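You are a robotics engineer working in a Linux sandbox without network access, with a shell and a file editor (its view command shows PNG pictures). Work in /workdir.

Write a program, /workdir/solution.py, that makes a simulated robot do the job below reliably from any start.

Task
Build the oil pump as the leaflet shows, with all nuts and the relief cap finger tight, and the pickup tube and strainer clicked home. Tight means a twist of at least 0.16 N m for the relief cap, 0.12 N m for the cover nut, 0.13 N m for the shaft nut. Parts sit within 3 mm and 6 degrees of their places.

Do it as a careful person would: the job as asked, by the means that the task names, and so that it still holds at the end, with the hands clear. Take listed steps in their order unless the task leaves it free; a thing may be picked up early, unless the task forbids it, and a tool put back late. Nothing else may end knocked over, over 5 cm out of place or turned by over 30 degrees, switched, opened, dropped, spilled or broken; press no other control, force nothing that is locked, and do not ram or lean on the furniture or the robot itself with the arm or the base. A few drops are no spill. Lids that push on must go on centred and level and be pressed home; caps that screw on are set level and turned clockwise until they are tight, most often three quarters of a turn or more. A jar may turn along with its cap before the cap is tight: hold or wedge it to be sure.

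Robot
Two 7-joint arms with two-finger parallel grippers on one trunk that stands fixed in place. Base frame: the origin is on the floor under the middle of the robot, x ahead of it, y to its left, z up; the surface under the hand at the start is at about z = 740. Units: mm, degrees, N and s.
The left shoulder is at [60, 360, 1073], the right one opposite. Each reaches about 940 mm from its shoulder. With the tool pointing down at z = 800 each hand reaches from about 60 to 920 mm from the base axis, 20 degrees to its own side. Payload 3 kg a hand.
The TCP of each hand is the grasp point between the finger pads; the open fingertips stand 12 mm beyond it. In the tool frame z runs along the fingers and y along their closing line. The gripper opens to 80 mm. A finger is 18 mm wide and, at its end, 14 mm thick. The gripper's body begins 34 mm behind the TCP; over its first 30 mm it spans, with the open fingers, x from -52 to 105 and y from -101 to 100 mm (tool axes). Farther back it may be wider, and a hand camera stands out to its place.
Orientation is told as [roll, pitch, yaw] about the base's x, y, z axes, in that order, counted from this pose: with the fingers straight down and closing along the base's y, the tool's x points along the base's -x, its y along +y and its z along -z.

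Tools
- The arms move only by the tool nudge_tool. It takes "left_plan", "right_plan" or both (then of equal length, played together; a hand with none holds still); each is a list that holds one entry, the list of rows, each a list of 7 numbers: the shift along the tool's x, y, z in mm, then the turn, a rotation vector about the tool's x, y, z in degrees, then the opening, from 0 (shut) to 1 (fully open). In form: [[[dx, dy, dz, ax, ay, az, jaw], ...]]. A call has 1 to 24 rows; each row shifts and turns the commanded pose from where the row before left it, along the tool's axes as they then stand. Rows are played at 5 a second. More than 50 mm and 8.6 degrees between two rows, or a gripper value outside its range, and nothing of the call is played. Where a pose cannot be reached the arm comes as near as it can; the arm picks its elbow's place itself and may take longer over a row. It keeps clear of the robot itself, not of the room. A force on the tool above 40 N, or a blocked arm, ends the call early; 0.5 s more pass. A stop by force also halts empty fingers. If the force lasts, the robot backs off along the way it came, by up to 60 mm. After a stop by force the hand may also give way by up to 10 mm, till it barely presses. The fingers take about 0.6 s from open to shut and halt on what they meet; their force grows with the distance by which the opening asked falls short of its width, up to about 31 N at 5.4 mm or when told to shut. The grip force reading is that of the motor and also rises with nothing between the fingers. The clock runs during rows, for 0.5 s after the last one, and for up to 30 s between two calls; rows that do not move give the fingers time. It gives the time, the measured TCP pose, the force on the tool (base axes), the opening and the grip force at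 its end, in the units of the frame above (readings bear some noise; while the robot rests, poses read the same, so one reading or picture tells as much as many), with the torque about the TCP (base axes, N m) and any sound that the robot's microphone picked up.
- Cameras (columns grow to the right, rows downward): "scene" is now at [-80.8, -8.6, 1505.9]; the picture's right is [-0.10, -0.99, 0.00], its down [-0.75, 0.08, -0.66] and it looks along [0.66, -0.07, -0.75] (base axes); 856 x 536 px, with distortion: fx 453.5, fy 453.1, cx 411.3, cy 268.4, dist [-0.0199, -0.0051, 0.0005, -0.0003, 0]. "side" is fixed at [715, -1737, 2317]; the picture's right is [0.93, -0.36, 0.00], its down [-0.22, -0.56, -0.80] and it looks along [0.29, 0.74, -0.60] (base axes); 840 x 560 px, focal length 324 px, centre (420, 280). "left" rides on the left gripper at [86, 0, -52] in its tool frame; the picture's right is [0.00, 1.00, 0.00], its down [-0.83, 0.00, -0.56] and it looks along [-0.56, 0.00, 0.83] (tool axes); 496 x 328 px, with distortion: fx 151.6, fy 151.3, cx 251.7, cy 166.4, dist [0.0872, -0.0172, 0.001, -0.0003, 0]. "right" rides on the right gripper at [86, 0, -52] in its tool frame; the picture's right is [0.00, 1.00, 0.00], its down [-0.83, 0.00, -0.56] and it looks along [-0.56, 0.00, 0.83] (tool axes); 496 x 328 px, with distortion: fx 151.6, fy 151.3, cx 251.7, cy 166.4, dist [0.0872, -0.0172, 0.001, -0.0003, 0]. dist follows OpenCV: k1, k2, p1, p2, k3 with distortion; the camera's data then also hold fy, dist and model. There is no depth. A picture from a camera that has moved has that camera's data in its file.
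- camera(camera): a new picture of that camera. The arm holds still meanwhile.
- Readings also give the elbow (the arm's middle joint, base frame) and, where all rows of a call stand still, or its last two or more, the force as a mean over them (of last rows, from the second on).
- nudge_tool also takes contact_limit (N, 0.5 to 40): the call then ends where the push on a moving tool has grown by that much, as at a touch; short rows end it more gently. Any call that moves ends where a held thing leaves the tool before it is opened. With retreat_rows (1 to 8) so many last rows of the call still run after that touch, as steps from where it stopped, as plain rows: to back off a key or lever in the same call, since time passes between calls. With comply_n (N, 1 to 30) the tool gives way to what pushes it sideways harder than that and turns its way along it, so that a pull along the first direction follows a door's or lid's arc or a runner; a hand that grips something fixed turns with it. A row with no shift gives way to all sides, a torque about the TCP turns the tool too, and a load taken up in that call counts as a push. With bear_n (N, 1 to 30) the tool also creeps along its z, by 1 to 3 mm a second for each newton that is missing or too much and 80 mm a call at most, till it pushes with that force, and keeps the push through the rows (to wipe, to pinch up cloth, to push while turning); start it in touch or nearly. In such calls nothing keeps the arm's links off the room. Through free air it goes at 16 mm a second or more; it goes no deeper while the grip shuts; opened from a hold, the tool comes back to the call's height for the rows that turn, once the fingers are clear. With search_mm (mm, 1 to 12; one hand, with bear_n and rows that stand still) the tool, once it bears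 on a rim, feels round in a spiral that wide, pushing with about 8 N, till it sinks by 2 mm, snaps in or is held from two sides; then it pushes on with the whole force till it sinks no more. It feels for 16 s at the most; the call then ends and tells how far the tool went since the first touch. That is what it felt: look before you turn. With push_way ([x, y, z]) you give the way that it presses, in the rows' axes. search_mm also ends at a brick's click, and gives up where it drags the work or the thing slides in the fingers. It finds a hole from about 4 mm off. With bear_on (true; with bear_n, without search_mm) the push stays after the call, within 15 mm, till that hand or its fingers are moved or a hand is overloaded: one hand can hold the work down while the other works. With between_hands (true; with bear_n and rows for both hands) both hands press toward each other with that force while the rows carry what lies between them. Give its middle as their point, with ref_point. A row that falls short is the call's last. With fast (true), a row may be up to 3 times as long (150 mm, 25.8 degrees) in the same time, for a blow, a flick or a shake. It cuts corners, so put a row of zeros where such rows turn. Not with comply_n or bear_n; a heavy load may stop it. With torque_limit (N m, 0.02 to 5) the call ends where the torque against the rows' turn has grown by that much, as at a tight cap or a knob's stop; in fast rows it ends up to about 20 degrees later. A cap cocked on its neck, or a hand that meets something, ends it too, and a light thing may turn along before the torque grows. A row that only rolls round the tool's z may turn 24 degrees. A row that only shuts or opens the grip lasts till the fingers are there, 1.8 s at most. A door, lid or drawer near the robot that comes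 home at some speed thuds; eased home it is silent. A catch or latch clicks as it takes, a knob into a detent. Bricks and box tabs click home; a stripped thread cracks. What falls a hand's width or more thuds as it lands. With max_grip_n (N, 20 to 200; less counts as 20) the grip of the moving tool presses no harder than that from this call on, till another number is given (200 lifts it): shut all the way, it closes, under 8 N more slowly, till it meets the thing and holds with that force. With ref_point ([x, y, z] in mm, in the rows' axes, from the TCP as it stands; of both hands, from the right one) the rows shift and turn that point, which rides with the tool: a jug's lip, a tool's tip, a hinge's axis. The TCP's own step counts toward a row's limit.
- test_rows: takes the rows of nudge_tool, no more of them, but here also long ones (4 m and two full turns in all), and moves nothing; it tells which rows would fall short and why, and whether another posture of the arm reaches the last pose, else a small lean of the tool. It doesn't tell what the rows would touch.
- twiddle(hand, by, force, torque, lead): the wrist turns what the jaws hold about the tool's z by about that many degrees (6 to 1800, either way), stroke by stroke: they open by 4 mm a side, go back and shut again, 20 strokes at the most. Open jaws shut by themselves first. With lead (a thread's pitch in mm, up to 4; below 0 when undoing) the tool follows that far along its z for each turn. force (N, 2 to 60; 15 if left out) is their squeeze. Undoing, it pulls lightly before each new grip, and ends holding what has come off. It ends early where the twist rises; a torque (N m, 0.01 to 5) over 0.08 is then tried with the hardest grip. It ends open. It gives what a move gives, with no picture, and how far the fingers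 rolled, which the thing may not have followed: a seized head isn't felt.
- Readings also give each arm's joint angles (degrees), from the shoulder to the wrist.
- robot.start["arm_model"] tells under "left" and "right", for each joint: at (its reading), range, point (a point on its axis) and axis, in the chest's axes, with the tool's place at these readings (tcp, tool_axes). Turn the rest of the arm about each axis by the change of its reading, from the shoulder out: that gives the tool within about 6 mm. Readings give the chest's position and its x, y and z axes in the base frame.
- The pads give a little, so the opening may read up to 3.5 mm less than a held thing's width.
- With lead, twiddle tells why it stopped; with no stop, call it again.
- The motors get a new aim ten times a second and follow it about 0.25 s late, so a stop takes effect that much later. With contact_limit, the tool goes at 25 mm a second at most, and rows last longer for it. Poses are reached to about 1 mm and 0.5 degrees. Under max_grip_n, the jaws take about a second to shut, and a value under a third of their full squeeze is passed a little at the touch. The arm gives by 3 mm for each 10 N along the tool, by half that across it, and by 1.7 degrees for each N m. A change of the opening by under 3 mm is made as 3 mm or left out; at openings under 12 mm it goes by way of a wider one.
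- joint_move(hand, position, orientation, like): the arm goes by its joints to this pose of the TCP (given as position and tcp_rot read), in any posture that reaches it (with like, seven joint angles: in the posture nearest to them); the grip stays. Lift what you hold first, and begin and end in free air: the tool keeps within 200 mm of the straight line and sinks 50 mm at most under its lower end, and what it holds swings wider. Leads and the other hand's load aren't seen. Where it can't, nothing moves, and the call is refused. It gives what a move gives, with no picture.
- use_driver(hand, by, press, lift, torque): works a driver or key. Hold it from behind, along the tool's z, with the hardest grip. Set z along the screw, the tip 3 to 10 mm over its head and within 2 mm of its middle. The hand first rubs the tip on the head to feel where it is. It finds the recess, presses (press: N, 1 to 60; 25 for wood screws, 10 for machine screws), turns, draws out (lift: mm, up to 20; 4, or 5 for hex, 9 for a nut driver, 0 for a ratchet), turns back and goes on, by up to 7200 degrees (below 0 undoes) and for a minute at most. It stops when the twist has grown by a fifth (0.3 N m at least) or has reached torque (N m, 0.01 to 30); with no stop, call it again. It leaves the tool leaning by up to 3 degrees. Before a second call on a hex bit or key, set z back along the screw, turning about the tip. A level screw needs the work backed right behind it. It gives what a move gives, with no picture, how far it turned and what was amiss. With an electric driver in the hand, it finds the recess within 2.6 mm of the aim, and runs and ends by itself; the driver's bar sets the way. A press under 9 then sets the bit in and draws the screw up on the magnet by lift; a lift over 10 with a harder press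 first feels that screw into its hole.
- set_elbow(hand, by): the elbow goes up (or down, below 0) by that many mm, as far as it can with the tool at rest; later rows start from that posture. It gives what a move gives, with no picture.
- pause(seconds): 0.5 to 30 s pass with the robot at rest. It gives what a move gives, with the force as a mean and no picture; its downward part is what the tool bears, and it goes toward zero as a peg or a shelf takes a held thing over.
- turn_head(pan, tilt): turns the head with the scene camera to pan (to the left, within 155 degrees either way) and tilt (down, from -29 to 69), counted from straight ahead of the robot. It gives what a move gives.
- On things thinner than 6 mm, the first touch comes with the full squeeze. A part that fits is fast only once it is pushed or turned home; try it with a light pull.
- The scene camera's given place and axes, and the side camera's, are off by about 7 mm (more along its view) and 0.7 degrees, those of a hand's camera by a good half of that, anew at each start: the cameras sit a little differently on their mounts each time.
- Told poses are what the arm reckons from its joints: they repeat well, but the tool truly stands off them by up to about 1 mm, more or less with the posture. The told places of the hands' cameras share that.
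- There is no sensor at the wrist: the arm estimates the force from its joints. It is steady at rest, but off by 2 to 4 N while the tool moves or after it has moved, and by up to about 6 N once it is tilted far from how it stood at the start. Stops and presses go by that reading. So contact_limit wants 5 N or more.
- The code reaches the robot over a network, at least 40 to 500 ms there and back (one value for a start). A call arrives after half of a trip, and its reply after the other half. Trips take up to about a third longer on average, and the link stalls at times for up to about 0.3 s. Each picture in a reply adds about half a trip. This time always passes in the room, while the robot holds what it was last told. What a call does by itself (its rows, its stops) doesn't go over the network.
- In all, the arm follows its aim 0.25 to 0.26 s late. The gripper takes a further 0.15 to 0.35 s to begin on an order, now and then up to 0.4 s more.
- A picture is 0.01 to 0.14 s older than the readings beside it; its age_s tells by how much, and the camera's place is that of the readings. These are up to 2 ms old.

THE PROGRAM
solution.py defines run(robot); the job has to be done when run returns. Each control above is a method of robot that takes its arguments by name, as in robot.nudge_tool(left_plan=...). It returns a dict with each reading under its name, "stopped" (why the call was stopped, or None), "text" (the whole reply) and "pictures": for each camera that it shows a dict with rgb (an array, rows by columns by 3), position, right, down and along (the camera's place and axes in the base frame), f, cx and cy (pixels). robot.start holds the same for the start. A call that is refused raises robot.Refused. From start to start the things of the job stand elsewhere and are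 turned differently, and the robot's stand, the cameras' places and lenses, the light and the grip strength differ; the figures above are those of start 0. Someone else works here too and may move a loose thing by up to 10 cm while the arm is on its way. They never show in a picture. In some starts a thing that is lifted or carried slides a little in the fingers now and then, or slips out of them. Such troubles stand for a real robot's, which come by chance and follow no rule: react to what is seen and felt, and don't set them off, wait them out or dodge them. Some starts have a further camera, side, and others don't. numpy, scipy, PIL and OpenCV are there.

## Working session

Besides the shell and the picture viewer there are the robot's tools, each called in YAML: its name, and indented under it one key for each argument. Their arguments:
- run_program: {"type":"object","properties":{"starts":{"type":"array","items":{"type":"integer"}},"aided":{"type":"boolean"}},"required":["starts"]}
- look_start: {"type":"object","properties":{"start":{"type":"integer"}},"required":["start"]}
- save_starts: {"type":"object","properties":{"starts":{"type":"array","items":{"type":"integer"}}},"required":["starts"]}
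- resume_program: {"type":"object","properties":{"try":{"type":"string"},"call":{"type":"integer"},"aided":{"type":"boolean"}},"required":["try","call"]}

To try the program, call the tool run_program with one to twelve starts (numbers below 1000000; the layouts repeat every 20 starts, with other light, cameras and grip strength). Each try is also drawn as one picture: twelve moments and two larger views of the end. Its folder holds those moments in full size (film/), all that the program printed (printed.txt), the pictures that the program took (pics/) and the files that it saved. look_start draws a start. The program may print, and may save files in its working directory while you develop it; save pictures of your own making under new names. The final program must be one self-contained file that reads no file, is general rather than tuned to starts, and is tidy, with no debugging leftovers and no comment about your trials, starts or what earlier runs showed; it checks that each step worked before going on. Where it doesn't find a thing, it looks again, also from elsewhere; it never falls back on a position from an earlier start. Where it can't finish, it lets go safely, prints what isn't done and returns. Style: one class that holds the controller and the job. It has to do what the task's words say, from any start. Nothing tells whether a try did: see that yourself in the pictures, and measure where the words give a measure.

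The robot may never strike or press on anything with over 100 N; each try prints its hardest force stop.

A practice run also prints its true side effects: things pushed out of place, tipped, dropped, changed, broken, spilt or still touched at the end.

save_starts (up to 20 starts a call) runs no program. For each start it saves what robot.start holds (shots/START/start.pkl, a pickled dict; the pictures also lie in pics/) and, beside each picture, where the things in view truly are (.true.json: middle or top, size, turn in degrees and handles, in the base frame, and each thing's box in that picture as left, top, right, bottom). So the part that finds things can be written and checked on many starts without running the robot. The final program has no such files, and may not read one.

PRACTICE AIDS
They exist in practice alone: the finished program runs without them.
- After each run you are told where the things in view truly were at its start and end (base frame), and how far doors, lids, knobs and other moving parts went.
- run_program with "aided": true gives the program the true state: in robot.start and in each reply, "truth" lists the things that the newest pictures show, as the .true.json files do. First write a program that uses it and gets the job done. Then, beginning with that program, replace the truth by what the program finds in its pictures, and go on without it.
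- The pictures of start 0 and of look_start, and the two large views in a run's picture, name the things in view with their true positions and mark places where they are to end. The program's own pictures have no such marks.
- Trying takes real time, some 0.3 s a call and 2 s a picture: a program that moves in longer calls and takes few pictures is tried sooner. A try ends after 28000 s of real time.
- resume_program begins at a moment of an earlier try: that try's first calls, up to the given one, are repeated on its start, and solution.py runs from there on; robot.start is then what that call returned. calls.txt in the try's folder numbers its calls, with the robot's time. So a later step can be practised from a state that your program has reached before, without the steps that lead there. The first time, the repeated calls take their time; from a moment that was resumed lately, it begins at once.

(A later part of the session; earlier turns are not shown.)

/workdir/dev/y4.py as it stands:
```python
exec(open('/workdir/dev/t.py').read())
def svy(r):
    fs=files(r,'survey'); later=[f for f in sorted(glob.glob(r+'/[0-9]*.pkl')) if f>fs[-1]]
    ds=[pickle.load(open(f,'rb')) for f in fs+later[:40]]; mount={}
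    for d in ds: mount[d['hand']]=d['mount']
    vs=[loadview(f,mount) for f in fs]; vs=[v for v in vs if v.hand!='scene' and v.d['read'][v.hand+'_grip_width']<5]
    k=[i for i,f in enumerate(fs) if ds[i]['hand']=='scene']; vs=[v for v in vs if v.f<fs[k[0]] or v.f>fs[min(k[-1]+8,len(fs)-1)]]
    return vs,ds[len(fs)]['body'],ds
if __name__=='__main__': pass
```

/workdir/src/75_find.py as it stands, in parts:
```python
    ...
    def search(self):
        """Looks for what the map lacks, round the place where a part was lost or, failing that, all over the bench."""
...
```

```bash
cd /workdir; cat dev/hook.py dev/full.py dev/lg.sh dev/sub.py dev/t.py dev/jb.py dev/lay.py dev/x2.py; cat dev/z3.py
```

```text
import pickle, time, traceback
KNOWN={h+k for h in HANDS for k in('_position','_tcp_rot','_contact_force','_moment','_grip_width','_grasp_force','_joint angles','_elbow','_mean force')}|{h+" joints allow a turn about the tool's z of" for h in HANDS}|{'clock','chest position','chest axes','head pan, tilt','stopped','stops so far'}
class Spy:
    """wraps the robot: logs calls, saves pictures"""
    def __init__(s,robot): s.r=robot; s.start=robot.start; s.n=0; s.last=robot.start; s.tag='x'; s.truth=None; s.Refused=robot.Refused; s.log=open('log.txt','w'); s.job=None
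    def __getattr__(s,name):
        def f(**kw):
            o=getattr(s.r,name)(**kw); s.n+=1
            if 'left_position' in o:
                s.last=o; hs=[h for h in HANDS if h+'_plan' in kw or kw.get('hand')==h] or HANDS
                for h in hs:
                    ex={k:v for k,v in kw.items() if not k.endswith('_plan') and k!='hand'}
                    extra=[l[:200] for l in o["text"].split("\n") if l.split(':')[0] not in KNOWN]
                    st=(o['stopped'] or '').replace("the force on the tool changed by as much as was asked","touch").split("; the commanded")[0]
                    print(f"#{s.n} t{o['clock']} {name[:5]}{len(kw.get(h+'_plan',[[]])[0])} {h[0]} {o[h+'_position']} {o[h+'_tcp_rot']} F{o[h+'_contact_force']} M{o[h+'_moment'][2]} w{o[h+'_grip_width']} g{o[h+'_grasp_force']:.0f} j{[int(a) for a in o[h+'_joint angles']]}",ex or '',st,extra or '',file=s.log,flush=True)
            elif name=='camera':
                h=kw['camera']; d=dict(o['pictures'][h]); d['read']={k:v for k,v in s.last.items() if k not in('pictures','arm_model','text','truth')}; d['truth']=s.truth=o.get('truth'); d['hand']=h
                j=s.job; d['mount']=j.mount.get(h); d['body']=j.body; d['held']=slim(j.held.get(h)); d['loose']=[slim(p) for p in j.loose]; d['nfit']=j.fitted
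                pickle.dump(d,open(f'{s.n:04d}_{s.tag}.pkl','wb')); print(f'#{s.n} camera {h} {s.tag}',file=s.log,flush=True)
            else: print(f'#{s.n} {name}',o['text'][:300].replace('\n',' | '),file=s.log,flush=True)
            return o
        return f
def slim(p): return p and {k:v for k,v in vars(p).items() if k!='kind'}

NM={'long-shaft gear':'long gear','short-shaft gear':'short gear','relief plunger':'plunger','relief spring':'spring','flanged bush':'bush','pump cover':'cover','pickup tube':'tube','pickup strainer':'strainer'}
I=lambda a:np.rint(a).astype(int).tolist()
feels=[]
def instrument(j,spy):
    def say(*a): print('>',*a,file=spy.log,flush=True)
    def wrapm(name,pre=None,post=None):
        f=getattr(j,name)
        def g(*a,**k):
            if pre: pre(*a,**k)
            r=f(*a,**k)
            if post: post(r,*a,**k)
            return r
        setattr(j,name,g)
    def tag(t): spy.tag=t.replace(' ','-')
    def near(name,p):
        T=[t for t in spy.truth or [] if NM.get(t['name'],t['name'])==name]
        return min(T,key=lambda t:np.linalg.norm(np.subtract(t['centre'],p))) if T else None
    def tdiff(p):
        m=middle_of(p); t=near(p.name,m)
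        return f"true-est {np.round(np.subtract(t['centre'],m),1).tolist()} yaw {t['yaw']}/{p.yaw:.0f} tilt {t['tilt']}" if t else ''
    def heldtrue(hand):
        h=j.held[hand]
        if h and spy.truth:
            P=j.pose(hand); A=axes_of(P); m=P[:3]+A@middle_of(h); t=near(h.name,m)
            if t:
                d=np.subtract(t['centre'],m); say('held',h.name,(A.T@d).round(1).tolist(),'tilt',t['tilt'])
                if np.abs(d).max()>2 or t['tilt']>2: print(f"  #{spy.n} SLID {h.name} tool {(A.T@d).round(1).tolist()} tilt {t['tilt']}")
    def bodytrue():
        t=near('oil pump body',[600,0,770])
        return (np.r_[np.array(t['centre'][:2])-23.4*heading(t['yaw'])[:2],t['yaw']]-j.body).round(1).tolist() if t else ''
    wrapm('survey',lambda:tag('survey'),lambda r:print(f"survey t{j.state['clock']:.0f} n{len(j.loose)}",[(p.name,p.tilt,round(p.score,2)) for p in j.loose if p.score<.45 or (p.tilt and p.name!='tube')]))
    wrapm('fit',lambda s:say('FIT',s.name,j.fitted),lambda r,s:say('DONE',s.name))
    wrapm('search',lambda:(tag('search'),print(f'  #{spy.n} search',j.lost_at is not None and I(j.lost_at))),lambda r:print('   found',[(p.name,I(middle_of(p)),p.tilt,round(p.score,2)) for p in j.loose[-1:]]))
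    wrapm('inspect',lambda h,p,y:tag('nadir_'+p.name),lambda r,h,p,y:say('inspect',p.name,round(r.score,2),(middle_of(r)-middle_of(p)).round(1).tolist(),tdiff(r)))
    wrapm('hover',lambda pl:(tag('hover_'+pl.part.name),say('plan',pl.hand,'direct' if pl.direct else 'RELAY',round(pl.cost,1),I(pl.pick),I(pl.put),pl.sweep)),lambda r,pl:r or print(f'  #{spy.n} hover doubt',pl.part.name))
    wrapm('locate_body',lambda h,y:tag('body'),lambda r,h,y:(say('body',j.body.round(1).tolist(),bodytrue()),heldtrue(h)))
    wrapm('feel_top',None,lambda r,h,s:(say('proud',round(r,1)),abs(r)>1.2 and print(f'  #{spy.n} proud {s.name} {r:.1f}')))
    wrapm('feel_for_hole',lambda h:say('feel'),lambda r,h:feels.append(j.held[h].name.split()[-1]+'' if r else j.held[h].name+f'!{spy.n}'))
    wrapm('wind_down',lambda *a:say('wind'))
    wrapm('take_again',lambda s:print(f'  #{spy.n} take again',s.name))
    wrapm('set_down',lambda h,g,y:print(f'  #{spy.n} set down',g.name,g.tilt))
    wrapm('recover',lambda h:print(f'  #{spy.n} recover',h))
    wrapm('tighten',lambda *a:say('tighten'),lambda *a:say('tight'))
    def inhand(h,seat,*a):
        if seat.name in BULKY: tag('held_'+seat.name); j.look(h); heldtrue(h)
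    wrapm('insert',inhand)
def run(robot):
    spy=Spy(robot); j=PumpBuilder(spy); spy.job=j; t0=time.process_time(); instrument(j,spy)
    try: j.build()
    except Exception: traceback.print_exc(file=__import__('sys').stdout)
    print('feels',' '.join(feels))
    print(f"end t{j.state['clock']:.0f} cpu{time.process_time()-t0:.0f} calls{spy.n}")
#!/bin/bash
# lg.sh run from to [width]
awk -v a=$2 -v b=$3 '/^#/{n=substr($1,2)+0} n>=a&&n<=b' /workdir/runs/$1/log.txt | sed -E "s/ j\[[^]]*\]//; s/nudge/n/; s/contact_limit/cl/; s/, /,/g; s/stopped in row ([0-9]+) \((left|right) hand\)/row\1/" | cut -c1-${4:-170}
def sub(p,*pairs):
    p='/workdir/src/'+p; s=open(p).read()
    for a,b in zip(pairs[::2],pairs[1::2]):
        assert s.count(a)==1,(p,a,s.count(a)); s=s.replace(a,b)
    open(p,'w').write(s)
def cut(p,a,b,new):
    p='/workdir/src/'+p; s=open(p).read(); i=s.index(a); k=s.index(b,i+1) if b else len(s)
    open(p,'w').write(s[:i]+new+s[k:])
import glob,pickle,sys,time
_s=''.join(open(f).read() for f in sorted(glob.glob('/workdir/src/[1-8]*.py'))); open('/tmp/all.py','w').write(_s); exec(compile(_s,'/tmp/all.py','exec'))
np.set_printoptions(precision=2,suppress=True,linewidth=200)
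def ld(n,name): return pickle.load(open(glob.glob(f'/workdir/runs/02[01]_start{n}/{name}.pkl')[0],'rb'))
def V(d): return add_colour_maps(make_view(d,d['tcp'][1] if d.get('tcp') else None))
def tbody(T):
    t=[t for t in T if t['name']=='oil pump body'][0]; return np.r_[np.array(t['centre'][:2])-23.4*heading(t['yaw'])[:2],t['yaw']]
def mont(ims,cols,out='/workdir/v/a.png'):
    ims=[np.clip(i*255 if i.ndim==2 else i,0,255).astype(np.uint8) for i in ims]; ims=[i[...,None].repeat(3,2) if i.ndim==2 else i for i in ims]
    while len(ims)%cols: ims.append(ims[0]*0)
    cv2.imwrite(out,np.vstack([np.hstack(ims[j:j+cols]) for j in range(0,len(ims),cols)])[...,::-1])
def gam(rgb,g=.7): return 255*(np.clip(rgb,0,255)/255)**g
CAL=pickle.load(open('/workdir/dev/cal.pkl','rb'))
def survey(n,ks=range(9)):
    vs=[]
    for h in 'lr':
        for k in ks:
            d=ld(n,f's{h}{k}'); v=V(d); v.tcp=d['tcp'][0]; remount(v,CAL[n,h][0]); hide_gripper(v,80); vs.append(v)
    return vs
def truths(n):
    T={}
    for nm in ['sc0']+[f's{h}{k}' for h in 'lr' for k in range(9)]:
        for t in ld(n,nm)['truth']: T[t['name'],round(t['centre'][0]/8),round(t['centre'][1]/8)]=t
    o=[]
    for t in T.values():
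        if not any(u['name']==t['name'] and apart(u['centre'],t['centre'])<5 for u in o): o.append(t)
    return o
def top(im): return im[::-1,::-1]
NM={'long-shaft gear':'long gear','short-shaft gear':'short gear','relief plunger':'plunger','relief spring':'spring','flanged bush':'bush','pump cover':'cover'}
def show(v,p,half=30,k=4,pieces=None,mp=None,dots=None):
    u=project(v,middle_of(p) if hasattr(p,'kind') else p); M=np.array([[k,0,half*k-k*u[0]],[0,k,half*k-k*u[1]]]); sz=(int(2*half*k),)*2
    im=gam(cv2.warpAffine(v.rgb if mp is None else mp[...,None].repeat(3,2)*255,M,sz,flags=cv2.INTER_CUBIC)).astype(np.uint8).copy()
    if hasattr(p,'kind'):
        for pc in pieces_of(p,pieces):
            q=project(v,pc)*k+M[:,2]; cv2.polylines(im,[cv2.convexHull((q*16).astype(np.int32))],True,(255,0,0),1,cv2.LINE_AA,4)
    if dots is not None:
        for q in project(v,dots)*k+M[:,2]:
            if np.abs(q).max()<5000: cv2.circle(im,(int(q[0]*16),int(q[1]*16)),16,(255,255,0),-1,cv2.LINE_AA,4)
    return top(im)
import os
def unslim(p): return p and Record(**{k:v for k,v in p.items() if k!='colour'},kind=KINDS[p['name']])
def rdir(n): return sorted(glob.glob(f'/workdir/runs/*_start{n}'))[-1] if isinstance(n,int) else n
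def loadview(f,mount=None):
    d=pickle.load(open(f,'rb')); h=d['hand']
    if h=='scene': v=add_colour_maps(make_view(d)); v.d=d; v.hand=h; return v
    r=d['read']; ro=r[h+'_tcp_rot']; v=make_view(d,tool_axes(ro[2],ro[1],ro[0])); v.tcp=np.array(r[h+'_position'],float); v.hand=h
    remount(v,d['mount'] if mount is None else mount[h]); ld_=unslim(d['held']); hide_gripper(v,r[h+'_grip_width'],pieces_of(ld_) if ld_ else ()); v.d=d; v.f=f
    add_colour_maps(v)
    for p in d['loose']:
        if p['name']=='rack': discount_rack(v,unslim(p))
    return v
def files(n,pat): return sorted(glob.glob(f'{rdir(n)}/*_{pat}.pkl'))
NM.update({'pickup tube':'tube','pickup strainer':'strainer'})
RUNS=sorted(glob.glob('/workdir/runs/02[23]_start*'))
def closeups(names=None,runs=None):
    for r in runs or RUNS:
        for f in files(r,'nadir*'):
            k=int(os.path.basename(f).split('nadir')[1].split('_')[0]); nm=f.split('_')[-1][:-4].replace('-',' ')
            if names and nm not in names or not files(r,f'hover{k}_*'): continue
            v=loadview(f); u=loadview(files(r,f'hover{k}_*')[0]); p=unslim(v.d['loose'][k])
            T=[t for t in v.d['truth']+u.d['truth'] if p.name in NM.get(t['name'],t['name']) and apart(t['centre'],middle_of(p))<12]
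            yield r[-2:],p,v,u,(T[0] if T else None)
exec(open('/workdir/dev/lay.py').read())
I=lambda a:np.rint(a).astype(int).tolist()
def jobat(f,n):
    d=pickle.load(open(f,'rb')); j=job(n%20); j.body=d['body']; j.loose=[unslim(p) for p in d['loose']]; j.fitted=d['nfit']; j.search=lambda:None; return j,d
exec(open('/workdir/dev/t.py').read())
LAY={**pickle.load(open('/workdir/dev/lay0.pkl','rb')),**pickle.load(open('/workdir/dev/lay1.pkl','rb'))}
def job(n):
    L=LAY[n]; j=PumpBuilder(Record(start=pickle.load(open(glob.glob('/workdir/runs/020_start20/start.pkl')[0],'rb')))); j.body=L['body']; j.bench=L['bench']; j.loose=[unslim(p) for p in L['loose']]
    j.walls=[solid(L['walls'][0],3)]+[solid(b,15) for b in L['walls'][1:]]
    T=truths(n+20)
    for nm in('short gear','long gear'):
        t=[t for t in T if NM.get(t['name'])==nm][0]
        if t['tilt']<5: j.loose=[p for p in j.loose if p.name!=nm]+[make_part(nm,t['centre'],t['yaw'])]
    return j

def run(robot):
    j=PumpBuilder(robot); h='right'; o='left'; start=pose_at((531,81.8,850),120,-20); j.aim[h]=pose_at((530.6,82.3,875.5),120,-20); j.opening[h]=31; j.opening[o]=0; k=[0]
    def say(tag,pic=False):
        T=''
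        if pic:
            r=robot.camera(camera=o); k[0]+=1; cv2.imwrite(f'p{k[0]:02d}.png',r['pictures'][o]['rgb'][...,::-1])
            T=[(t['name'][:5],t['centre'][:2],t['yaw']) for t in r['truth'] if t['name'] in('drive gear','oil pump body')]
        s=j.state; print(tag,s['left_position'],s['left_contact_force'],s['right_moment'][2],s['right_grip_width'],(s['stopped'] or '')[:40],s.get('left_still pressing with'),T,flush=True)
    for s in range(3):
        j.move(h,start,opening=31); say('start',True); j.set_jaws(h,0)
        for to in range(6,61,6):
            j.move(h,yawed(start,-to)); say(to,s>0 and to%12==0)
        j.set_jaws(h,31)
exec(open('/workdir/dev/y4.py').read().split("if __name__")[0])
runs=sorted(sum([glob.glob(f'/workdir/runs/{p}_start*') for p in sys.argv[2:]],[]))
for r in runs[int(sys.argv[1])::2]:
    try: vs,body,ds=svy(r)
    except Exception as e: print(r[-12:],'skip',repr(e)[:50]); continue
    t0=time.time(); bench,walls=map_bench(vs)
    f=find_parts(vs,['rack']+[s.name for s in SEATS],[],[placed(body,p) for p in BODY_PIECES],bench)
    T=[t for d in ds[:len(files(r,'survey'))] for t in d['truth'] or []]
    bad=[]
    for p in f:
        c=[t for t in T if p.name in NM.get(t['name'],t['name'])]
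        if c and min(apart(t['centre'],middle_of(p)) for t in c)>5: bad.append((p.name,round(min(apart(t['centre'],middle_of(p)) for t in c))))
    print(r[-12:],len(vs),len(f),round(time.time()-t0),'low',[(p.name,p.tilt,round(p.score,2)) for p in f if p.score<.55 or (p.tilt and p.name!='tube')],'rack',[round(p.score,2) for p in f if p.name=='rack'],'BAD' if bad else '',bad or '',flush=True)
```

```bash
cd /workdir; cp -r src /tmp/src031; (python dev/z3.py 0 028 030 > /tmp/z3a.txt 2>&1 &) ; python dev/z3.py 1 028 030 > /tmp/z3b.txt 2>&1; sleep 20; cat /tmp/z3a.txt /tmp/z3b.txt | cut -c1-200; for r in 126 127 128 129; do grep -n -i "40\b.*N\|force on the tool" runs/030_start$r/log.txt | grep -v "changed by as much" | head -3 | cut -c1-330; done
```

```text
Still running in the background as job /tmp/bash_jobs.1000/d131ef311817 (pid 9251).
```

```bash
cat /tmp/bash_jobs.1000/d131ef311817/stdout
```

```text
028_start101 24 19 64 low [('short gear', 113, 0.53)] rack [0.71]  
028_start105 24 19 41 low [] rack [0.68]  
028_start111 24 19 41 low [] rack [0.76]  
028_start113 24 19 72 low [('long gear', 0, 0.44)] rack [0.73]  
028_start116 24 19 37 low [] rack [0.81]  
028_start118 24 19 82 low [('long gear', 0, 0.39)] rack [0.74]  
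030_start115 24 19 40 low [] rack [0.85]  
030_start120 24 19 35 low [] rack [0.73]  
030_start124 24 19 35 low [] rack [0.79]  
030_start127 24 19 42 low [] rack [0.64]  
030_start129 24 19 33 low [] rack [0.74]  
030_start134 24 19 39 low [] rack [0.77]  
028_start103 24 19 67 low [('long gear', 0, 0.49), ('tube', 77.1, 0.48)] rack [0.57]  
028_start106 24 19 39 low [] rack [0.72]  
028_start112 24 19 41 low [] rack [0.64]  
028_start115 24 19 39 low [] rack [0.85]  
028_start117 24 19 29 low [] rack [0.79]  
028_start119 24 19 59 low [('short gear', 0, 0.46)] rack [0.73]  
030_start119 24 19 50 low [('short gear', 0, 0.46)] rack [0.74]  
030_start122 24 19 40 low [('long gear', 0, 0.53)] rack [0.76]  
030_start126 24 19 36 low [] rack [0.65]  
030_start128 24 19 39 low [] rack [0.76]  
030_start130 24 19 42 low [('short gear', 0, 0.54)] rack [0.68]  
030_start138 24 19 75 low [('long gear', 0, 0.38)] rack [0.68]  
27:#27 t40.9 nudge3 r [340.6, -561.0, 1000.3] [0.0, -0.2, 0.1] F[2.0, 0.2, 0.4] M-0.08 w0.0 g34 j[-15, -33, -20, 160, -14, 51, -24]   
38:#38 t64.0 set_e0 r [340.1, -559.5, 1000.0] [0.2, 0.2, 0.1] F[1.0, 0.5, 0.2] M-0.08 w0.0 g34 j[-20, -32, -16, 160, -10, 51, -27] {'by': 100}  ['right hand out of reach, approached as far as the arm can: row 1']
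105:#97 t197.9 nudge3 l [611.7, 22.9, 826.3] [-0.1, -0.1, -18.8] F[0.7, 0.2, 1.3] M-0.16 w8.7 g43 j[14, 37, 18, 104, -17, 40, 23] {'contact_limit': 7}  
40:#40 t74.7 nudge20 l [555.8, -139.5, 927.6] [-0.2, 0.0, -45.2] F[0.5, -0.1, 0.6] M0.03 w0.0 g28 j[38, 36, 8, 88, -6, 56, 3]   
77:#77 t182.8 set_e0 l [480.5, 61.3, 928.1] [0.0, 0.1, 0.2] F[1.2, -1.2, 0.4] M0.09 w0.0 g28 j[5, 7, 30, 133, -6, 40, 39] {'by': 100}  ['left hand out of reach, approached as far as the arm can: row 1']
90:#87 t203.6 nudge6 l [588.6, 226.3, 786.5] [-0.1, -0.2, -40.1] F[0.4, -0.1, -0.4] M0.21 w30.1 g0 j[-11, 31, 23, 125, -27, 27, -7] {'contact_limit': 8}  
21:#21 t40.6 nudge4 r [535.0, -410.5, 927.6] [0.0, 0.0, 0.1] F[2.1, 0.6, -0.1] M0.01 w0.0 g20 j[10, 1, -16, 141, 0, 37, -6]   
38:#38 t77.7 set_e0 r [340.0, -559.8, 999.3] [0.2, 0.0, 0.0] F[1.3, 0.6, -0.1] M-0.06 w0.0 g20 j[-14, -33, -22, 160, -14, 52, -24] {'by': 100}  ['right hand out of reach, approached as far as the arm can: row 1']
101:#93 t240.3 nudge12 l [442.7, 247.4, 808.2] [0.0, 0.0, -130.1] F[-0.6, -0.3, 1.5] M-0.02 w30.0 g0 j[0, 11, 13, 155, -10, 14, -106]   
40:#40 t82.0 nudge3 l [509.6, -106.8, 858.5] [0.2, 0.0, -45.9] F[1.7, 0.6, 0.4] M0.15 w0.0 g21 j[39, 33, 7, 104, -6, 42, 4]   
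87:#82 t199.6 nudge2 l [555.3, -84.7, 827.0] [-0.1, -0.1, -84.1] F[1.1, -0.5, -0.1] M0.09 w8.8 g27 j[26, 40, 16, 99, -15, 42, -32] {'contact_limit': 7}  
88:#83 t203.8 nudge17 l [556.4, -85.3, 796.6] [-0.1, -0.1, -84.1] F[0.2, 1.1, 4.4] M0.11 w8.8 g27 j[27, 43, 15, 98, -16, 40, -32] {'contact_limit': 7}  
```

```bash
cd /workdir; for r in 126 127 128 129; do echo == $r; grep -n "stopped in row" runs/030_start$r/log.txt | grep -v "touch" | head -3 | sed -E "s/ j\[[^]]*\]//" | cut -c1-330; done
```

```text
== 126
82:#79 t170.8 nudge13 l [656.4, 56.5, 906.4] [0.1, 0.3, -28.0] F[0.9, -0.1, 0.6] M-0.05 w0.0 g34  stopped in row 9 (left hand): the held thing left the tool ['heard: thud', 'stopped in row 9 (left hand): the held thing left the tool; the commanded pose is now the measured one']
781:#637 t1404.5 nudge9 r [509.1, -199.2, 779.5] [0.0, -8.1, 59.8] F[0.8, -0.3, 1.0] M0.0 w0.0 g31  stopped in row 9 (right hand): the held thing left the tool ['stopped in row 9 (right hand): the held thing left the tool; the commanded pose is now the measured one']
852:#699 t1551.2 nudge3 r [610.7, -13.8, 850.2] [-0.1, -19.7, 110.1] F[3.1, 0.2, 0.4] M0.04 w18.3 g44  stopped in row 3 (left hand): the force on the tool passed its limit at 40 N (the readings are from after the stop) ['stopped in row 3 (left hand): the force on the tool passed its limit at 40 N (the readings are from after the
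== 127
791:#655 t1551.5 nudge3 r [489.5, -66.6, 849.7] [0.4, -19.9, 129.9] F[2.0, -0.2, 1.6] M0.09 w18.3 g36  stopped in row 1 (left hand): the force on the tool passed its limit at 40 N (the readings are from after the stop) ['stopped in row 1 (left hand): the force on the tool passed its limit at 40 N (the readings are from after the
== 128
292:#232 t599.8 nudge16 r [553.3, -284.2, 883.5] [-0.2, 0.4, -0.6] F[1.1, 0.3, -0.4] M-0.06 w16.8 g0  stopped in row 4 (right hand): the held thing left the tool ['stopped in row 4 (right hand): the held thing left the tool; the commanded pose is now the measured one']
791:#652 t1658.0 nudge19 r [702.8, -285.9, 856.5] [-0.4, 0.2, 86.4] F[2.4, 1.1, -1.5] M0.02 w0.0 g22  stopped in row 4 (right hand): the held thing left the tool ['stopped in row 4 (right hand): the held thing left the tool; the commanded pose is now the measured one']
864:#715 t1829.5 nudge3 r [407.7, -89.9, 850.4] [-0.2, -20.0, 62.4] F[0.9, 3.0, -0.3] M-0.11 w18.5 g29  stopped in row 3 (left hand): the force on the tool passed its limit at 40 N (the readings are from after the stop) ['stopped in row 3 (left hand): the force on the tool passed its limit at 40 N (the readings are from after th
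== 129
774:#641 t1599.2 nudge2 r [522.5, -101.2, 849.8] [-0.1, -19.8, 61.5] F[0.6, 0.7, 1.7] M-0.09 w18.4 g27  stopped in row 2 (left hand): the force on the tool passed its limit at 40 N (the readings are from after the stop) ['stopped in row 2 (left hand): the force on the tool passed its limit at 40 N (the readings are from after th
```

```bash
cd /workdir; dev/lg.sh 030_start126 680 712 210; echo; dev/lg.sh 030_start129 625 650 210
```

```text
#680 t1524.5 n2 r [611.3,-13.6,849.4] [-0.2,-20.0,85.3] F[-1.1,1.2,2.3] M0.63 w18.3 g44   ['left_still pressing with: 20']
#681 t1525.6 pause0 l [619.5,28.3,828.8] [0.4,-57.9,-89.6] F[10.3,15.2,13.8] M-0.36 w0.0 g34 {'seconds': 0.5}  ['left_still pressing with: 20']
#681 t1525.6 pause0 r [611.3,-13.6,849.4] [-0.2,-20.0,85.0] F[-1.3,1.2,2.7] M0.51 w18.3 g44 {'seconds': 0.5}  ['left_still pressing with: 20']
#682 t1526.8 n1 r [611.0,-14.7,849.4] [-0.2,-20.0,84.0] F[1.1,-0.2,1.7] M0.08 w31.3 g0   ['left_still pressing with: 20']
#683 t1528.4 n3 r [611.3,-15.1,849.5] [-0.2,-20.0,72.1] F[1.9,0.3,1.2] M0.26 w18.3 g44   ['left_still pressing with: 20']
#684 t1529.5 pause0 l [616.9,27.9,828.4] [0.0,-57.9,-89.4] F[4.7,14.3,15.8] M-0.32 w0.0 g34 {'seconds': 0.5}  ['left_still pressing with: 20']
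#684 t1529.5 pause0 r [611.2,-15.1,849.5] [-0.3,-20.0,72.2] F[2.2,0.1,1.3] M0.25 w18.3 g44 {'seconds': 0.5}  ['left_still pressing with: 20']
#685 t1530.8 n1 r [611.0,-14.8,849.7] [-0.3,-20.0,72.2] F[1.3,0.6,1.1] M0.17 w31.3 g0   ['left_still pressing with: 20']
#686 t1532.4 n3 r [611.5,-14.3,849.9] [-0.3,-20.0,60.5] F[2.1,-1.1,1.5] M0.21 w18.3 g44   ['left_still pressing with: 20']
#687 t1533.6 n1 r [611.2,-14.0,850.1] [-0.3,-20.0,60.5] F[1.0,0.0,1.7] M0.01 w31.3 g0   ['left_still pressing with: 20']
#688 t1536.0 n8 r [611.3,-14.7,849.7] [-0.2,-20.0,120.4] F[1.1,0.2,2.0] M-0.01 w31.3 g0   ['left_still pressing with: 20']
#689 t1537.6 n3 r [611.2,-14.5,849.6] [-0.1,-20.0,108.5] F[1.9,-0.6,2.9] M0.16 w18.3 g44   ['left_still pressing with: 20']
#690 t1538.7 pause0 l [616.7,27.8,828.4] [0.2,-57.9,-89.6] F[4.1,13.8,15.5] M-0.35 w0.0 g34 {'seconds': 0.5}  ['left_still pressing with: 20']
#690 t1538.7 pause0 r [611.1,-14.4,849.6] [-0.2,-20.0,108.6] F[2.5,-0.9,2.8] M0.14 w18.3 g44 {'seconds': 0.5}  ['left_still pressing with: 20']
#691 t1540.1 n1 r [611.4,-14.6,850.1] [-0.2,-20.0,108.1] F[0.9,-0.2,2.2] M0.05 w31.3 g0   ['left_still pressing with: 20']
#692 t1541.7 n3 r [611.4,-14.5,850.0] [-0.1,-20.0,96.4] F[-1.1,-2.2,1.4] M0.16 w18.3 g44   ['left_still pressing with: 20']
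#693 t1542.7 n2 r [611.3,-14.5,849.9] [0.0,-20.1,84.4] F[1.9,-0.3,1.7] M0.12 w18.3 g44   ['left_still pressing with: 20']
#694 t1543.8 n2 r [611.2,-14.4,849.9] [0.0,-20.1,72.6] F[1.9,-1.6,1.8] M0.17 w18.3 g44   ['left_still pressing with: 20']
#695 t1544.8 n2 r [611.2,-14.5,849.9] [0.2,-20.0,60.3] F[2.2,-1.1,1.8] M0.36 w18.3 g44   ['left_still pressing with: 20']
#696 t1545.9 pause0 l [616.9,27.8,828.1] [0.1,-57.9,-89.6] F[5.0,13.5,14.5] M-0.42 w0.0 g34 {'seconds': 0.5}  ['left_still pressing with: 20']
#696 t1545.9 pause0 r [611.2,-14.4,849.9] [0.1,-20.0,60.2] F[2.1,-1.4,1.8] M0.28 w18.3 g44 {'seconds': 0.5}  ['left_still pressing with: 20']
#697 t1547.1 n1 r [611.0,-14.1,850.0] [0.1,-20.0,60.2] F[1.0,-0.2,1.7] M0.1 w31.3 g0   ['left_still pressing with: 20']
#698 t1549.3 n8 r [611.1,-14.3,850.1] [0.1,-19.6,120.0] F[2.4,0.2,2.2] M0.03 w31.3 g0   ['left_still pressing with: 20']
#699 t1551.2 n3 r [610.7,-13.8,850.2] [-0.1,-19.7,110.1] F[3.1,0.2,0.4] M0.04 w18.3 g44  row3: the force on the tool passed its limit at 40 N (the readings are from after the stop) ['stopped in row 3 (left hand
#700 t1552.2 n2 l [619.6,34.9,833.9] [0.4,-58.0,-89.6] F[0.6,0.8,1.7] M-0.28 w0.0 g0 {'cl': 10}  
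#701 t1554.7 n10 l [615.0,28.3,828.7] [0.3,-58.0,-89.6] F[1.1,2.0,1.8] M-0.2 w0.0 g0 {'cl': 6} row10: touch ["stopped in row 10 (left hand): the force on the tool changed by as much as was asked; the commanded 
#702 t1555.9 n3 l [616.0,28.0,828.8] [0.6,-58.0,-89.7] F[-3.7,14.2,14.3] M-0.26 w0.6 g2 {'bear_n': 20,'bear_on': True}  ['left_still pressing with: 20']
#703 t1557.0 n2 r [611.3,-13.9,850.3] [-0.1,-20.1,96.8] F[-1.1,2.1,2.7] M0.48 w18.3 g44   ['left_still pressing with: 20']
#704 t1558.2 pause0 l [620.4,27.8,828.8] [0.8,-58.1,-89.7] F[7.4,13.7,14.3] M-0.33 w0.0 g0 {'seconds': 0.5}  ['left_still pressing with: 20']
#704 t1558.2 pause0 r [611.3,-14.0,850.3] [-0.1,-20.1,96.7] F[-1.1,2.9,2.3] M0.4 w18.3 g44 {'seconds': 0.5}  ['left_still pressing with: 20']
#705 t1559.4 n1 r [612.1,-14.7,850.5] [-0.1,-20.1,96.2] F[-0.2,0.8,2.1] M0.02 w31.3 g0   ['left_still pressing with: 20']
#706 t1561.0 n3 r [611.6,-13.8,850.6] [0.0,-20.0,85.0] F[-1.1,-0.3,5.1] M0.65 w19.4 g43   ['left_still pressing with: 20']
#707 t1562.1 pause0 l [621.3,28.0,828.8] [1.0,-58.0,-89.7] F[10.5,15.2,13.9] M-0.54 w0.0 g0 {'seconds': 0.5}  ['left_still pressing with: 20']
#707 t1562.1 pause0 r [611.5,-13.8,850.6] [0.0,-20.0,84.8] F[-1.3,0.3,5.2] M0.58 w19.4 g44 {'seconds': 0.5}  ['left_still pressing with: 20']
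#708 t1563.3 n1 r [612.3,-14.8,849.4] [0.0,-20.0,83.8] F[1.1,-0.2,2.6] M0.13 w31.6 g0   ['left_still pressing with: 20']
> tight
#709 t1564.1 n1 r [612.3,-14.6,849.6] [0.0,-20.0,83.8] F[1.1,-0.2,2.7] M0.14 w31.6 g0   ['left_still pressing with: 20']
#710 t1568.2 n17 r [339.6,-560.1,1000.0] [0.0,-0.3,0.0] F[0.1,-0.9,1.2] M0.04 w31.6 g0   ['left_still pressing with: 20']
#711 t1569.2 n1 l [612.2,52.9,843.4] [0.4,-57.9,-89.6] F[0.9,0.5,2.9] M-0.36 w0.0 g0   
#712 t1570.0 n1 l [612.0,62.1,849.3] [0.4,-58.0,-89.7] F[1.8,0.3,1.9] M-0.25 w0.0 g0   
> DONE shaft nut
> FIT tube 16

#625 t1563.4 n13 r [522.1,-102.1,849.3] [-0.1,0.1,179.9] F[-0.2,1.1,-0.5] M-0.13 w18.0 g27 {'torque_limit': 0.6}  
#626 t1564.7 n1 r [522.1,-102.1,849.4] [0.0,0.1,-180.0] F[-0.6,0.7,-0.4] M-0.09 w31.2 g0   
#627 t1570.4 n24 r [354.0,-547.4,994.6] [0.1,-0.1,7.4] F[-0.7,1.3,0.2] M0.04 w31.2 g0   
#628 t1571.4 n1 r [339.3,-560.4,999.9] [0.1,0.0,0.0] F[-0.1,0.2,-0.4] M0.03 w31.2 g0   
#629 t1573.4 joint0 r [339.8,-559.6,999.4] [-0.1,0.2,0.1] F[-0.1,0.8,1.4] M0.02 w31.2 g0 {'position': [340.0,-560.0,1000.0],'orientation': [0,0,0],'like': [-17.5,-33.1,-19.0,160.4,-12.8,51.8,-25.6]}  
#630 t1578.0 n18 l [519.7,-24.5,845.2] [0.0,-57.7,-90.3] F[-0.6,0.5,-0.9] M0.19 w0.0 g21   
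#631 t1579.1 n1 l [521.9,-25.0,849.5] [0.0,-57.7,-90.2] F[-0.4,0.6,-2.2] M0.09 w0.0 g21   
#632 t1581.1 n6 l [521.2,-50.2,833.4] [0.0,-57.7,-90.2] F[0.0,1.4,-0.2] M0.17 w0.0 g21 {'cl': 10}  
#633 t1583.7 n9 l [521.8,-58.8,828.7] [0.0,-57.7,-90.2] F[0.6,2.0,0.9] M0.19 w0.0 g21 {'cl': 6} row8: touch ["stopped in row 8 (left hand): the force on the tool changed by as much as was asked; the commanded p
#634 t1585.1 n3 l [523.0,-59.5,828.8] [0.3,-57.8,-90.3] F[-4.9,14.3,13.4] M0.25 w0.0 g22 {'bear_n': 20,'bear_on': True}  ['left_still pressing with: 20']
#635 t1590.4 n18 r [520.5,-102.3,874.1] [0.1,-19.9,119.9] F[-0.6,-0.1,-0.1] M-0.14 w31.2 g0   ['left_still pressing with: 20']
> tighten
#636 t1592.2 n1 r [520.1,-101.9,849.5] [0.1,-19.9,119.9] F[-0.3,0.2,0.7] M0.06 w31.2 g0   ['left_still pressing with: 20']
#637 t1593.9 n3 r [521.7,-101.3,849.8] [-0.1,-20.0,108.3] F[4.2,3.2,0.0] M0.07 w18.4 g27   ['left_still pressing with: 20']
#638 t1595.2 n2 r [521.8,-101.2,849.8] [-0.2,-19.9,96.3] F[4.8,3.1,1.0] M0.04 w18.4 g27   ['left_still pressing with: 20']
#639 t1596.4 n2 r [522.1,-101.3,849.8] [-0.1,-20.1,84.4] F[5.8,3.0,0.6] M-0.08 w18.4 g27   ['left_still pressing with: 20']
#640 t1597.7 n2 r [522.6,-101.3,849.8] [0.1,-20.1,72.2] F[5.7,2.4,0.9] M-0.05 w18.4 g27   ['left_still pressing with: 20']
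#641 t1599.2 n2 r [522.5,-101.2,849.8] [-0.1,-19.8,61.5] F[0.6,0.7,1.7] M-0.09 w18.4 g27  row2: the force on the tool passed its limit at 40 N (the readings are from after the stop) ['stopped in row 2 (left han
#642 t1600.6 n1 r [522.4,-101.2,849.7] [-0.1,-19.8,61.5] F[-0.3,0.2,1.5] M-0.11 w31.2 g0   
#643 t1603.1 n8 r [521.6,-102.5,849.9] [0.3,-20.1,120.0] F[0.2,-0.2,-0.5] M0.1 w31.2 g0   
#644 t1604.5 n2 l [524.9,-52.3,834.1] [0.6,-57.9,-90.4] F[1.6,-0.2,-0.2] M-0.02 w0.0 g0 {'cl': 10}  
#645 t1607.1 n9 l [522.6,-59.1,828.6] [0.6,-57.9,-90.4] F[1.1,0.2,0.9] M0.03 w0.0 g0 {'cl': 6} row9: touch ["stopped in row 9 (left hand): the force on the tool changed by as much as was asked; the commanded po
#646 t1608.5 n3 l [524.5,-60.2,829.1] [1.1,-57.9,-90.6] F[-3.9,14.9,12.4] M0.11 w0.0 g0 {'bear_n': 20,'bear_on': True}  ['left_still pressing with: 20']
#647 t1610.1 n3 r [521.2,-101.8,850.3] [0.0,-20.0,108.6] F[0.6,3.0,-0.7] M0.33 w18.4 g27   ['left_still pressing with: 20']
#648 t1611.4 pause0 l [527.1,-60.1,829.1] [0.9,-58.0,-90.5] F[0.6,14.8,13.6] M0.12 w0.0 g0 {'seconds': 0.5}  ['left_still pressing with: 20']
#648 t1611.4 pause0 r [521.2,-101.9,850.3] [0.0,-20.1,108.3] F[-0.1,2.8,-0.7] M0.22 w18.4 g27 {'seconds': 0.5}  ['left_still pressing with: 20']
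#649 t1612.7 n1 r [521.1,-102.7,850.5] [0.0,-20.0,107.8] F[-0.6,0.5,-0.4] M0.05 w31.2 g0   ['left_still pressing with: 20']
#650 t1614.6 n3 r [521.8,-102.2,849.6] [0.1,-20.2,96.4] F[0.9,2.2,0.1] M0.28 w18.4 g27   ['left_still pressing with: 20']
```

```bash
cd /workdir; cat > dev/b1.py <<'E'
import glob,re
for r in sorted(glob.glob('/workdir/runs/02[4-9]_*')+glob.glob('/workdir/runs/03*')):
    try: L=open(r+'/log.txt').read().split('\n')
    except: continue
    fit=''
    for i,l in enumerate(L):
        if l.startswith('> FIT'): fit=l[6:]
        if 'left the tool' in l:
            m=re.match(r'#(\d+) t([\d.]+) nudge(\d+) (\w) (\[.*?\])',l); row=re.search(r'in row (\d+)',l).group(1)
            plan=[x for x in L[:i] if x.startswith('> plan')][-1]; body=[x for x in L[:i] if x.startswith('> body')]
            nxt=[x for x in L[i:] if x.startswith('> inspect')]
            print(r[-12:],fit,'row',row,'/',m.group(3),m.group(5),'pick',re.search(r'\[.*?\]',plan).group(0)[:14],'->',nxt[0][10:].split('yaw')[0][:16] if nxt else '',nxt[0].split('tilt')[-1] if nxt else '')
E
python dev/b1.py
```

```text
/024_start60 strainer 17 row 9 / 9 [509.8, -169.8, 769.9] pick [511, -169, 75 -> strainer 0.79 [- > inspect strainer 0.79 [-0.2, 0.0, 0.0] 
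/024_start60 strainer 17 row 2 / 19 [636.2, -20.9, 910.5] pick [508, -169, 75 ->  
/024_start64 short gear 2 row 4 / 13 [483.2, 129.0, 924.6] pick [461, 153, 804 -> short gear 0.73   0
/024_start64 short gear 2 row 6 / 13 [534.6, 70.5, 924.1] pick [459, 157, 804 -> short gear 0.72   0
/024_start64 long gear 3 row 4 / 9 [523.7, 50.9, 909.6] pick [517, 62, 809, -> long gear 0.73 [  0
/024_start64 bush 8 row 4 / 10 [534.3, 123.0, 868.5] pick [532, 128, 770 -> bush 0.91 [0.1,   0
/025_start61 cover 7 row 9 / 15 [733.3, -232.4, 886.5] pick [631, -422, 76 -> cover 0.77 [-0.6  0
/025_start71 plunger 4 row 8 / 12 [619.5, 88.2, 854.6] pick [504, 228, 771 ->  
027_start100 bush 9 row 3 / 11 [494.5, 15.4, 882.6] pick [495, 15, 770, -> bush 0.89 [-0.9,  0
027_start100 drive gear 14 row 4 / 9 [684.2, -180.0, 850.2] pick [704, -209, 76 -> drive gear 0.53   0
027_start107 bush 9 row 4 / 11 [482.1, 12.0, 889.7] pick [484, 23, 770, -> bush 0.53 [3.9,   180
027_start114 bush 9 row 14 / 16 [579.3, 1.9, 891.2] pick [839, 128, 771 -> bush 0.89 [0.3,   79
027_start114 bush 9 row 12 / 24 [654.1, -31.2, 797.9] pick [665, -37, 757 -> bush 0.48 [2.7,   180
028_start106 short gear 2 row 5 / 9 [695.6, -32.8, 924.5] pick [738, -55, 804 -> short gear 0.77   0
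028_start106 bush 9 row 4 / 11 [552.1, 70.1, 869.3] pick [550, 77, 770, -> bush 0.92 [-0.4,  0
028_start116 bush 8 row 4 / 13 [514.2, 262.8, 850.8] pick [483, 306, 770 -> bush 0.85 [-1.5,  0
030_start120 short gear 2 row 4 / 10 [513.7, 122.8, 922.2] pick [512, 126, 804 -> short gear 0.7 [  0
030_start120 bush 9 row 4 / 11 [509.9, 11.0, 889.9] pick [496, 16, 770, -> bush 0.9 [0.0, 0  0
030_start120 strainer 17 row 12 / 17 [632.3, -220.9, 897.2] pick [506, -495, 75 -> strainer 0.79 [- > inspect strainer 0.79 [-0.2, 0.0, 0.0] 
030_start122 spring 5 row 10 / 10 [569.1, 22.9, 857.1] pick [309, 157, 778 -> spring 0.82 [-0.  90
030_start126 dowel 0 row 9 / 13 [656.4, 56.5, 906.4] pick [624, 271, 786 -> dowel 0.77 [-0.3  0
030_start126 shaft nut 15 row 9 / 9 [509.1, -199.2, 779.5] pick [520, -76, 758 -> shaft nut 0.93 [ > inspect shaft nut 0.93 [0.0, 0.0, 0.0] 
030_start128 cover 7 row 4 / 16 [553.3, -284.2, 883.5] pick [554, -286, 76 -> cover 0.8 [-1.0,  0
030_start128 shaft nut 15 row 4 / 19 [702.8, -285.9, 856.5] pick [710, -291, 75 -> shaft nut 0.9 [0 > inspect shaft nut 0.9 [0.3, 0.7, 0.0] 
030_start130 bush 9 row 4 / 12 [504.4, 162.7, 852.0] pick [457, 209, 770 -> bush 0.9 [-0.6,   79
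030_start134 dowel 0 row 9 / 13 [578.6, 54.9, 906.9] pick [580, 231, 786 -> dowel 0.73 [0.1,  0
```

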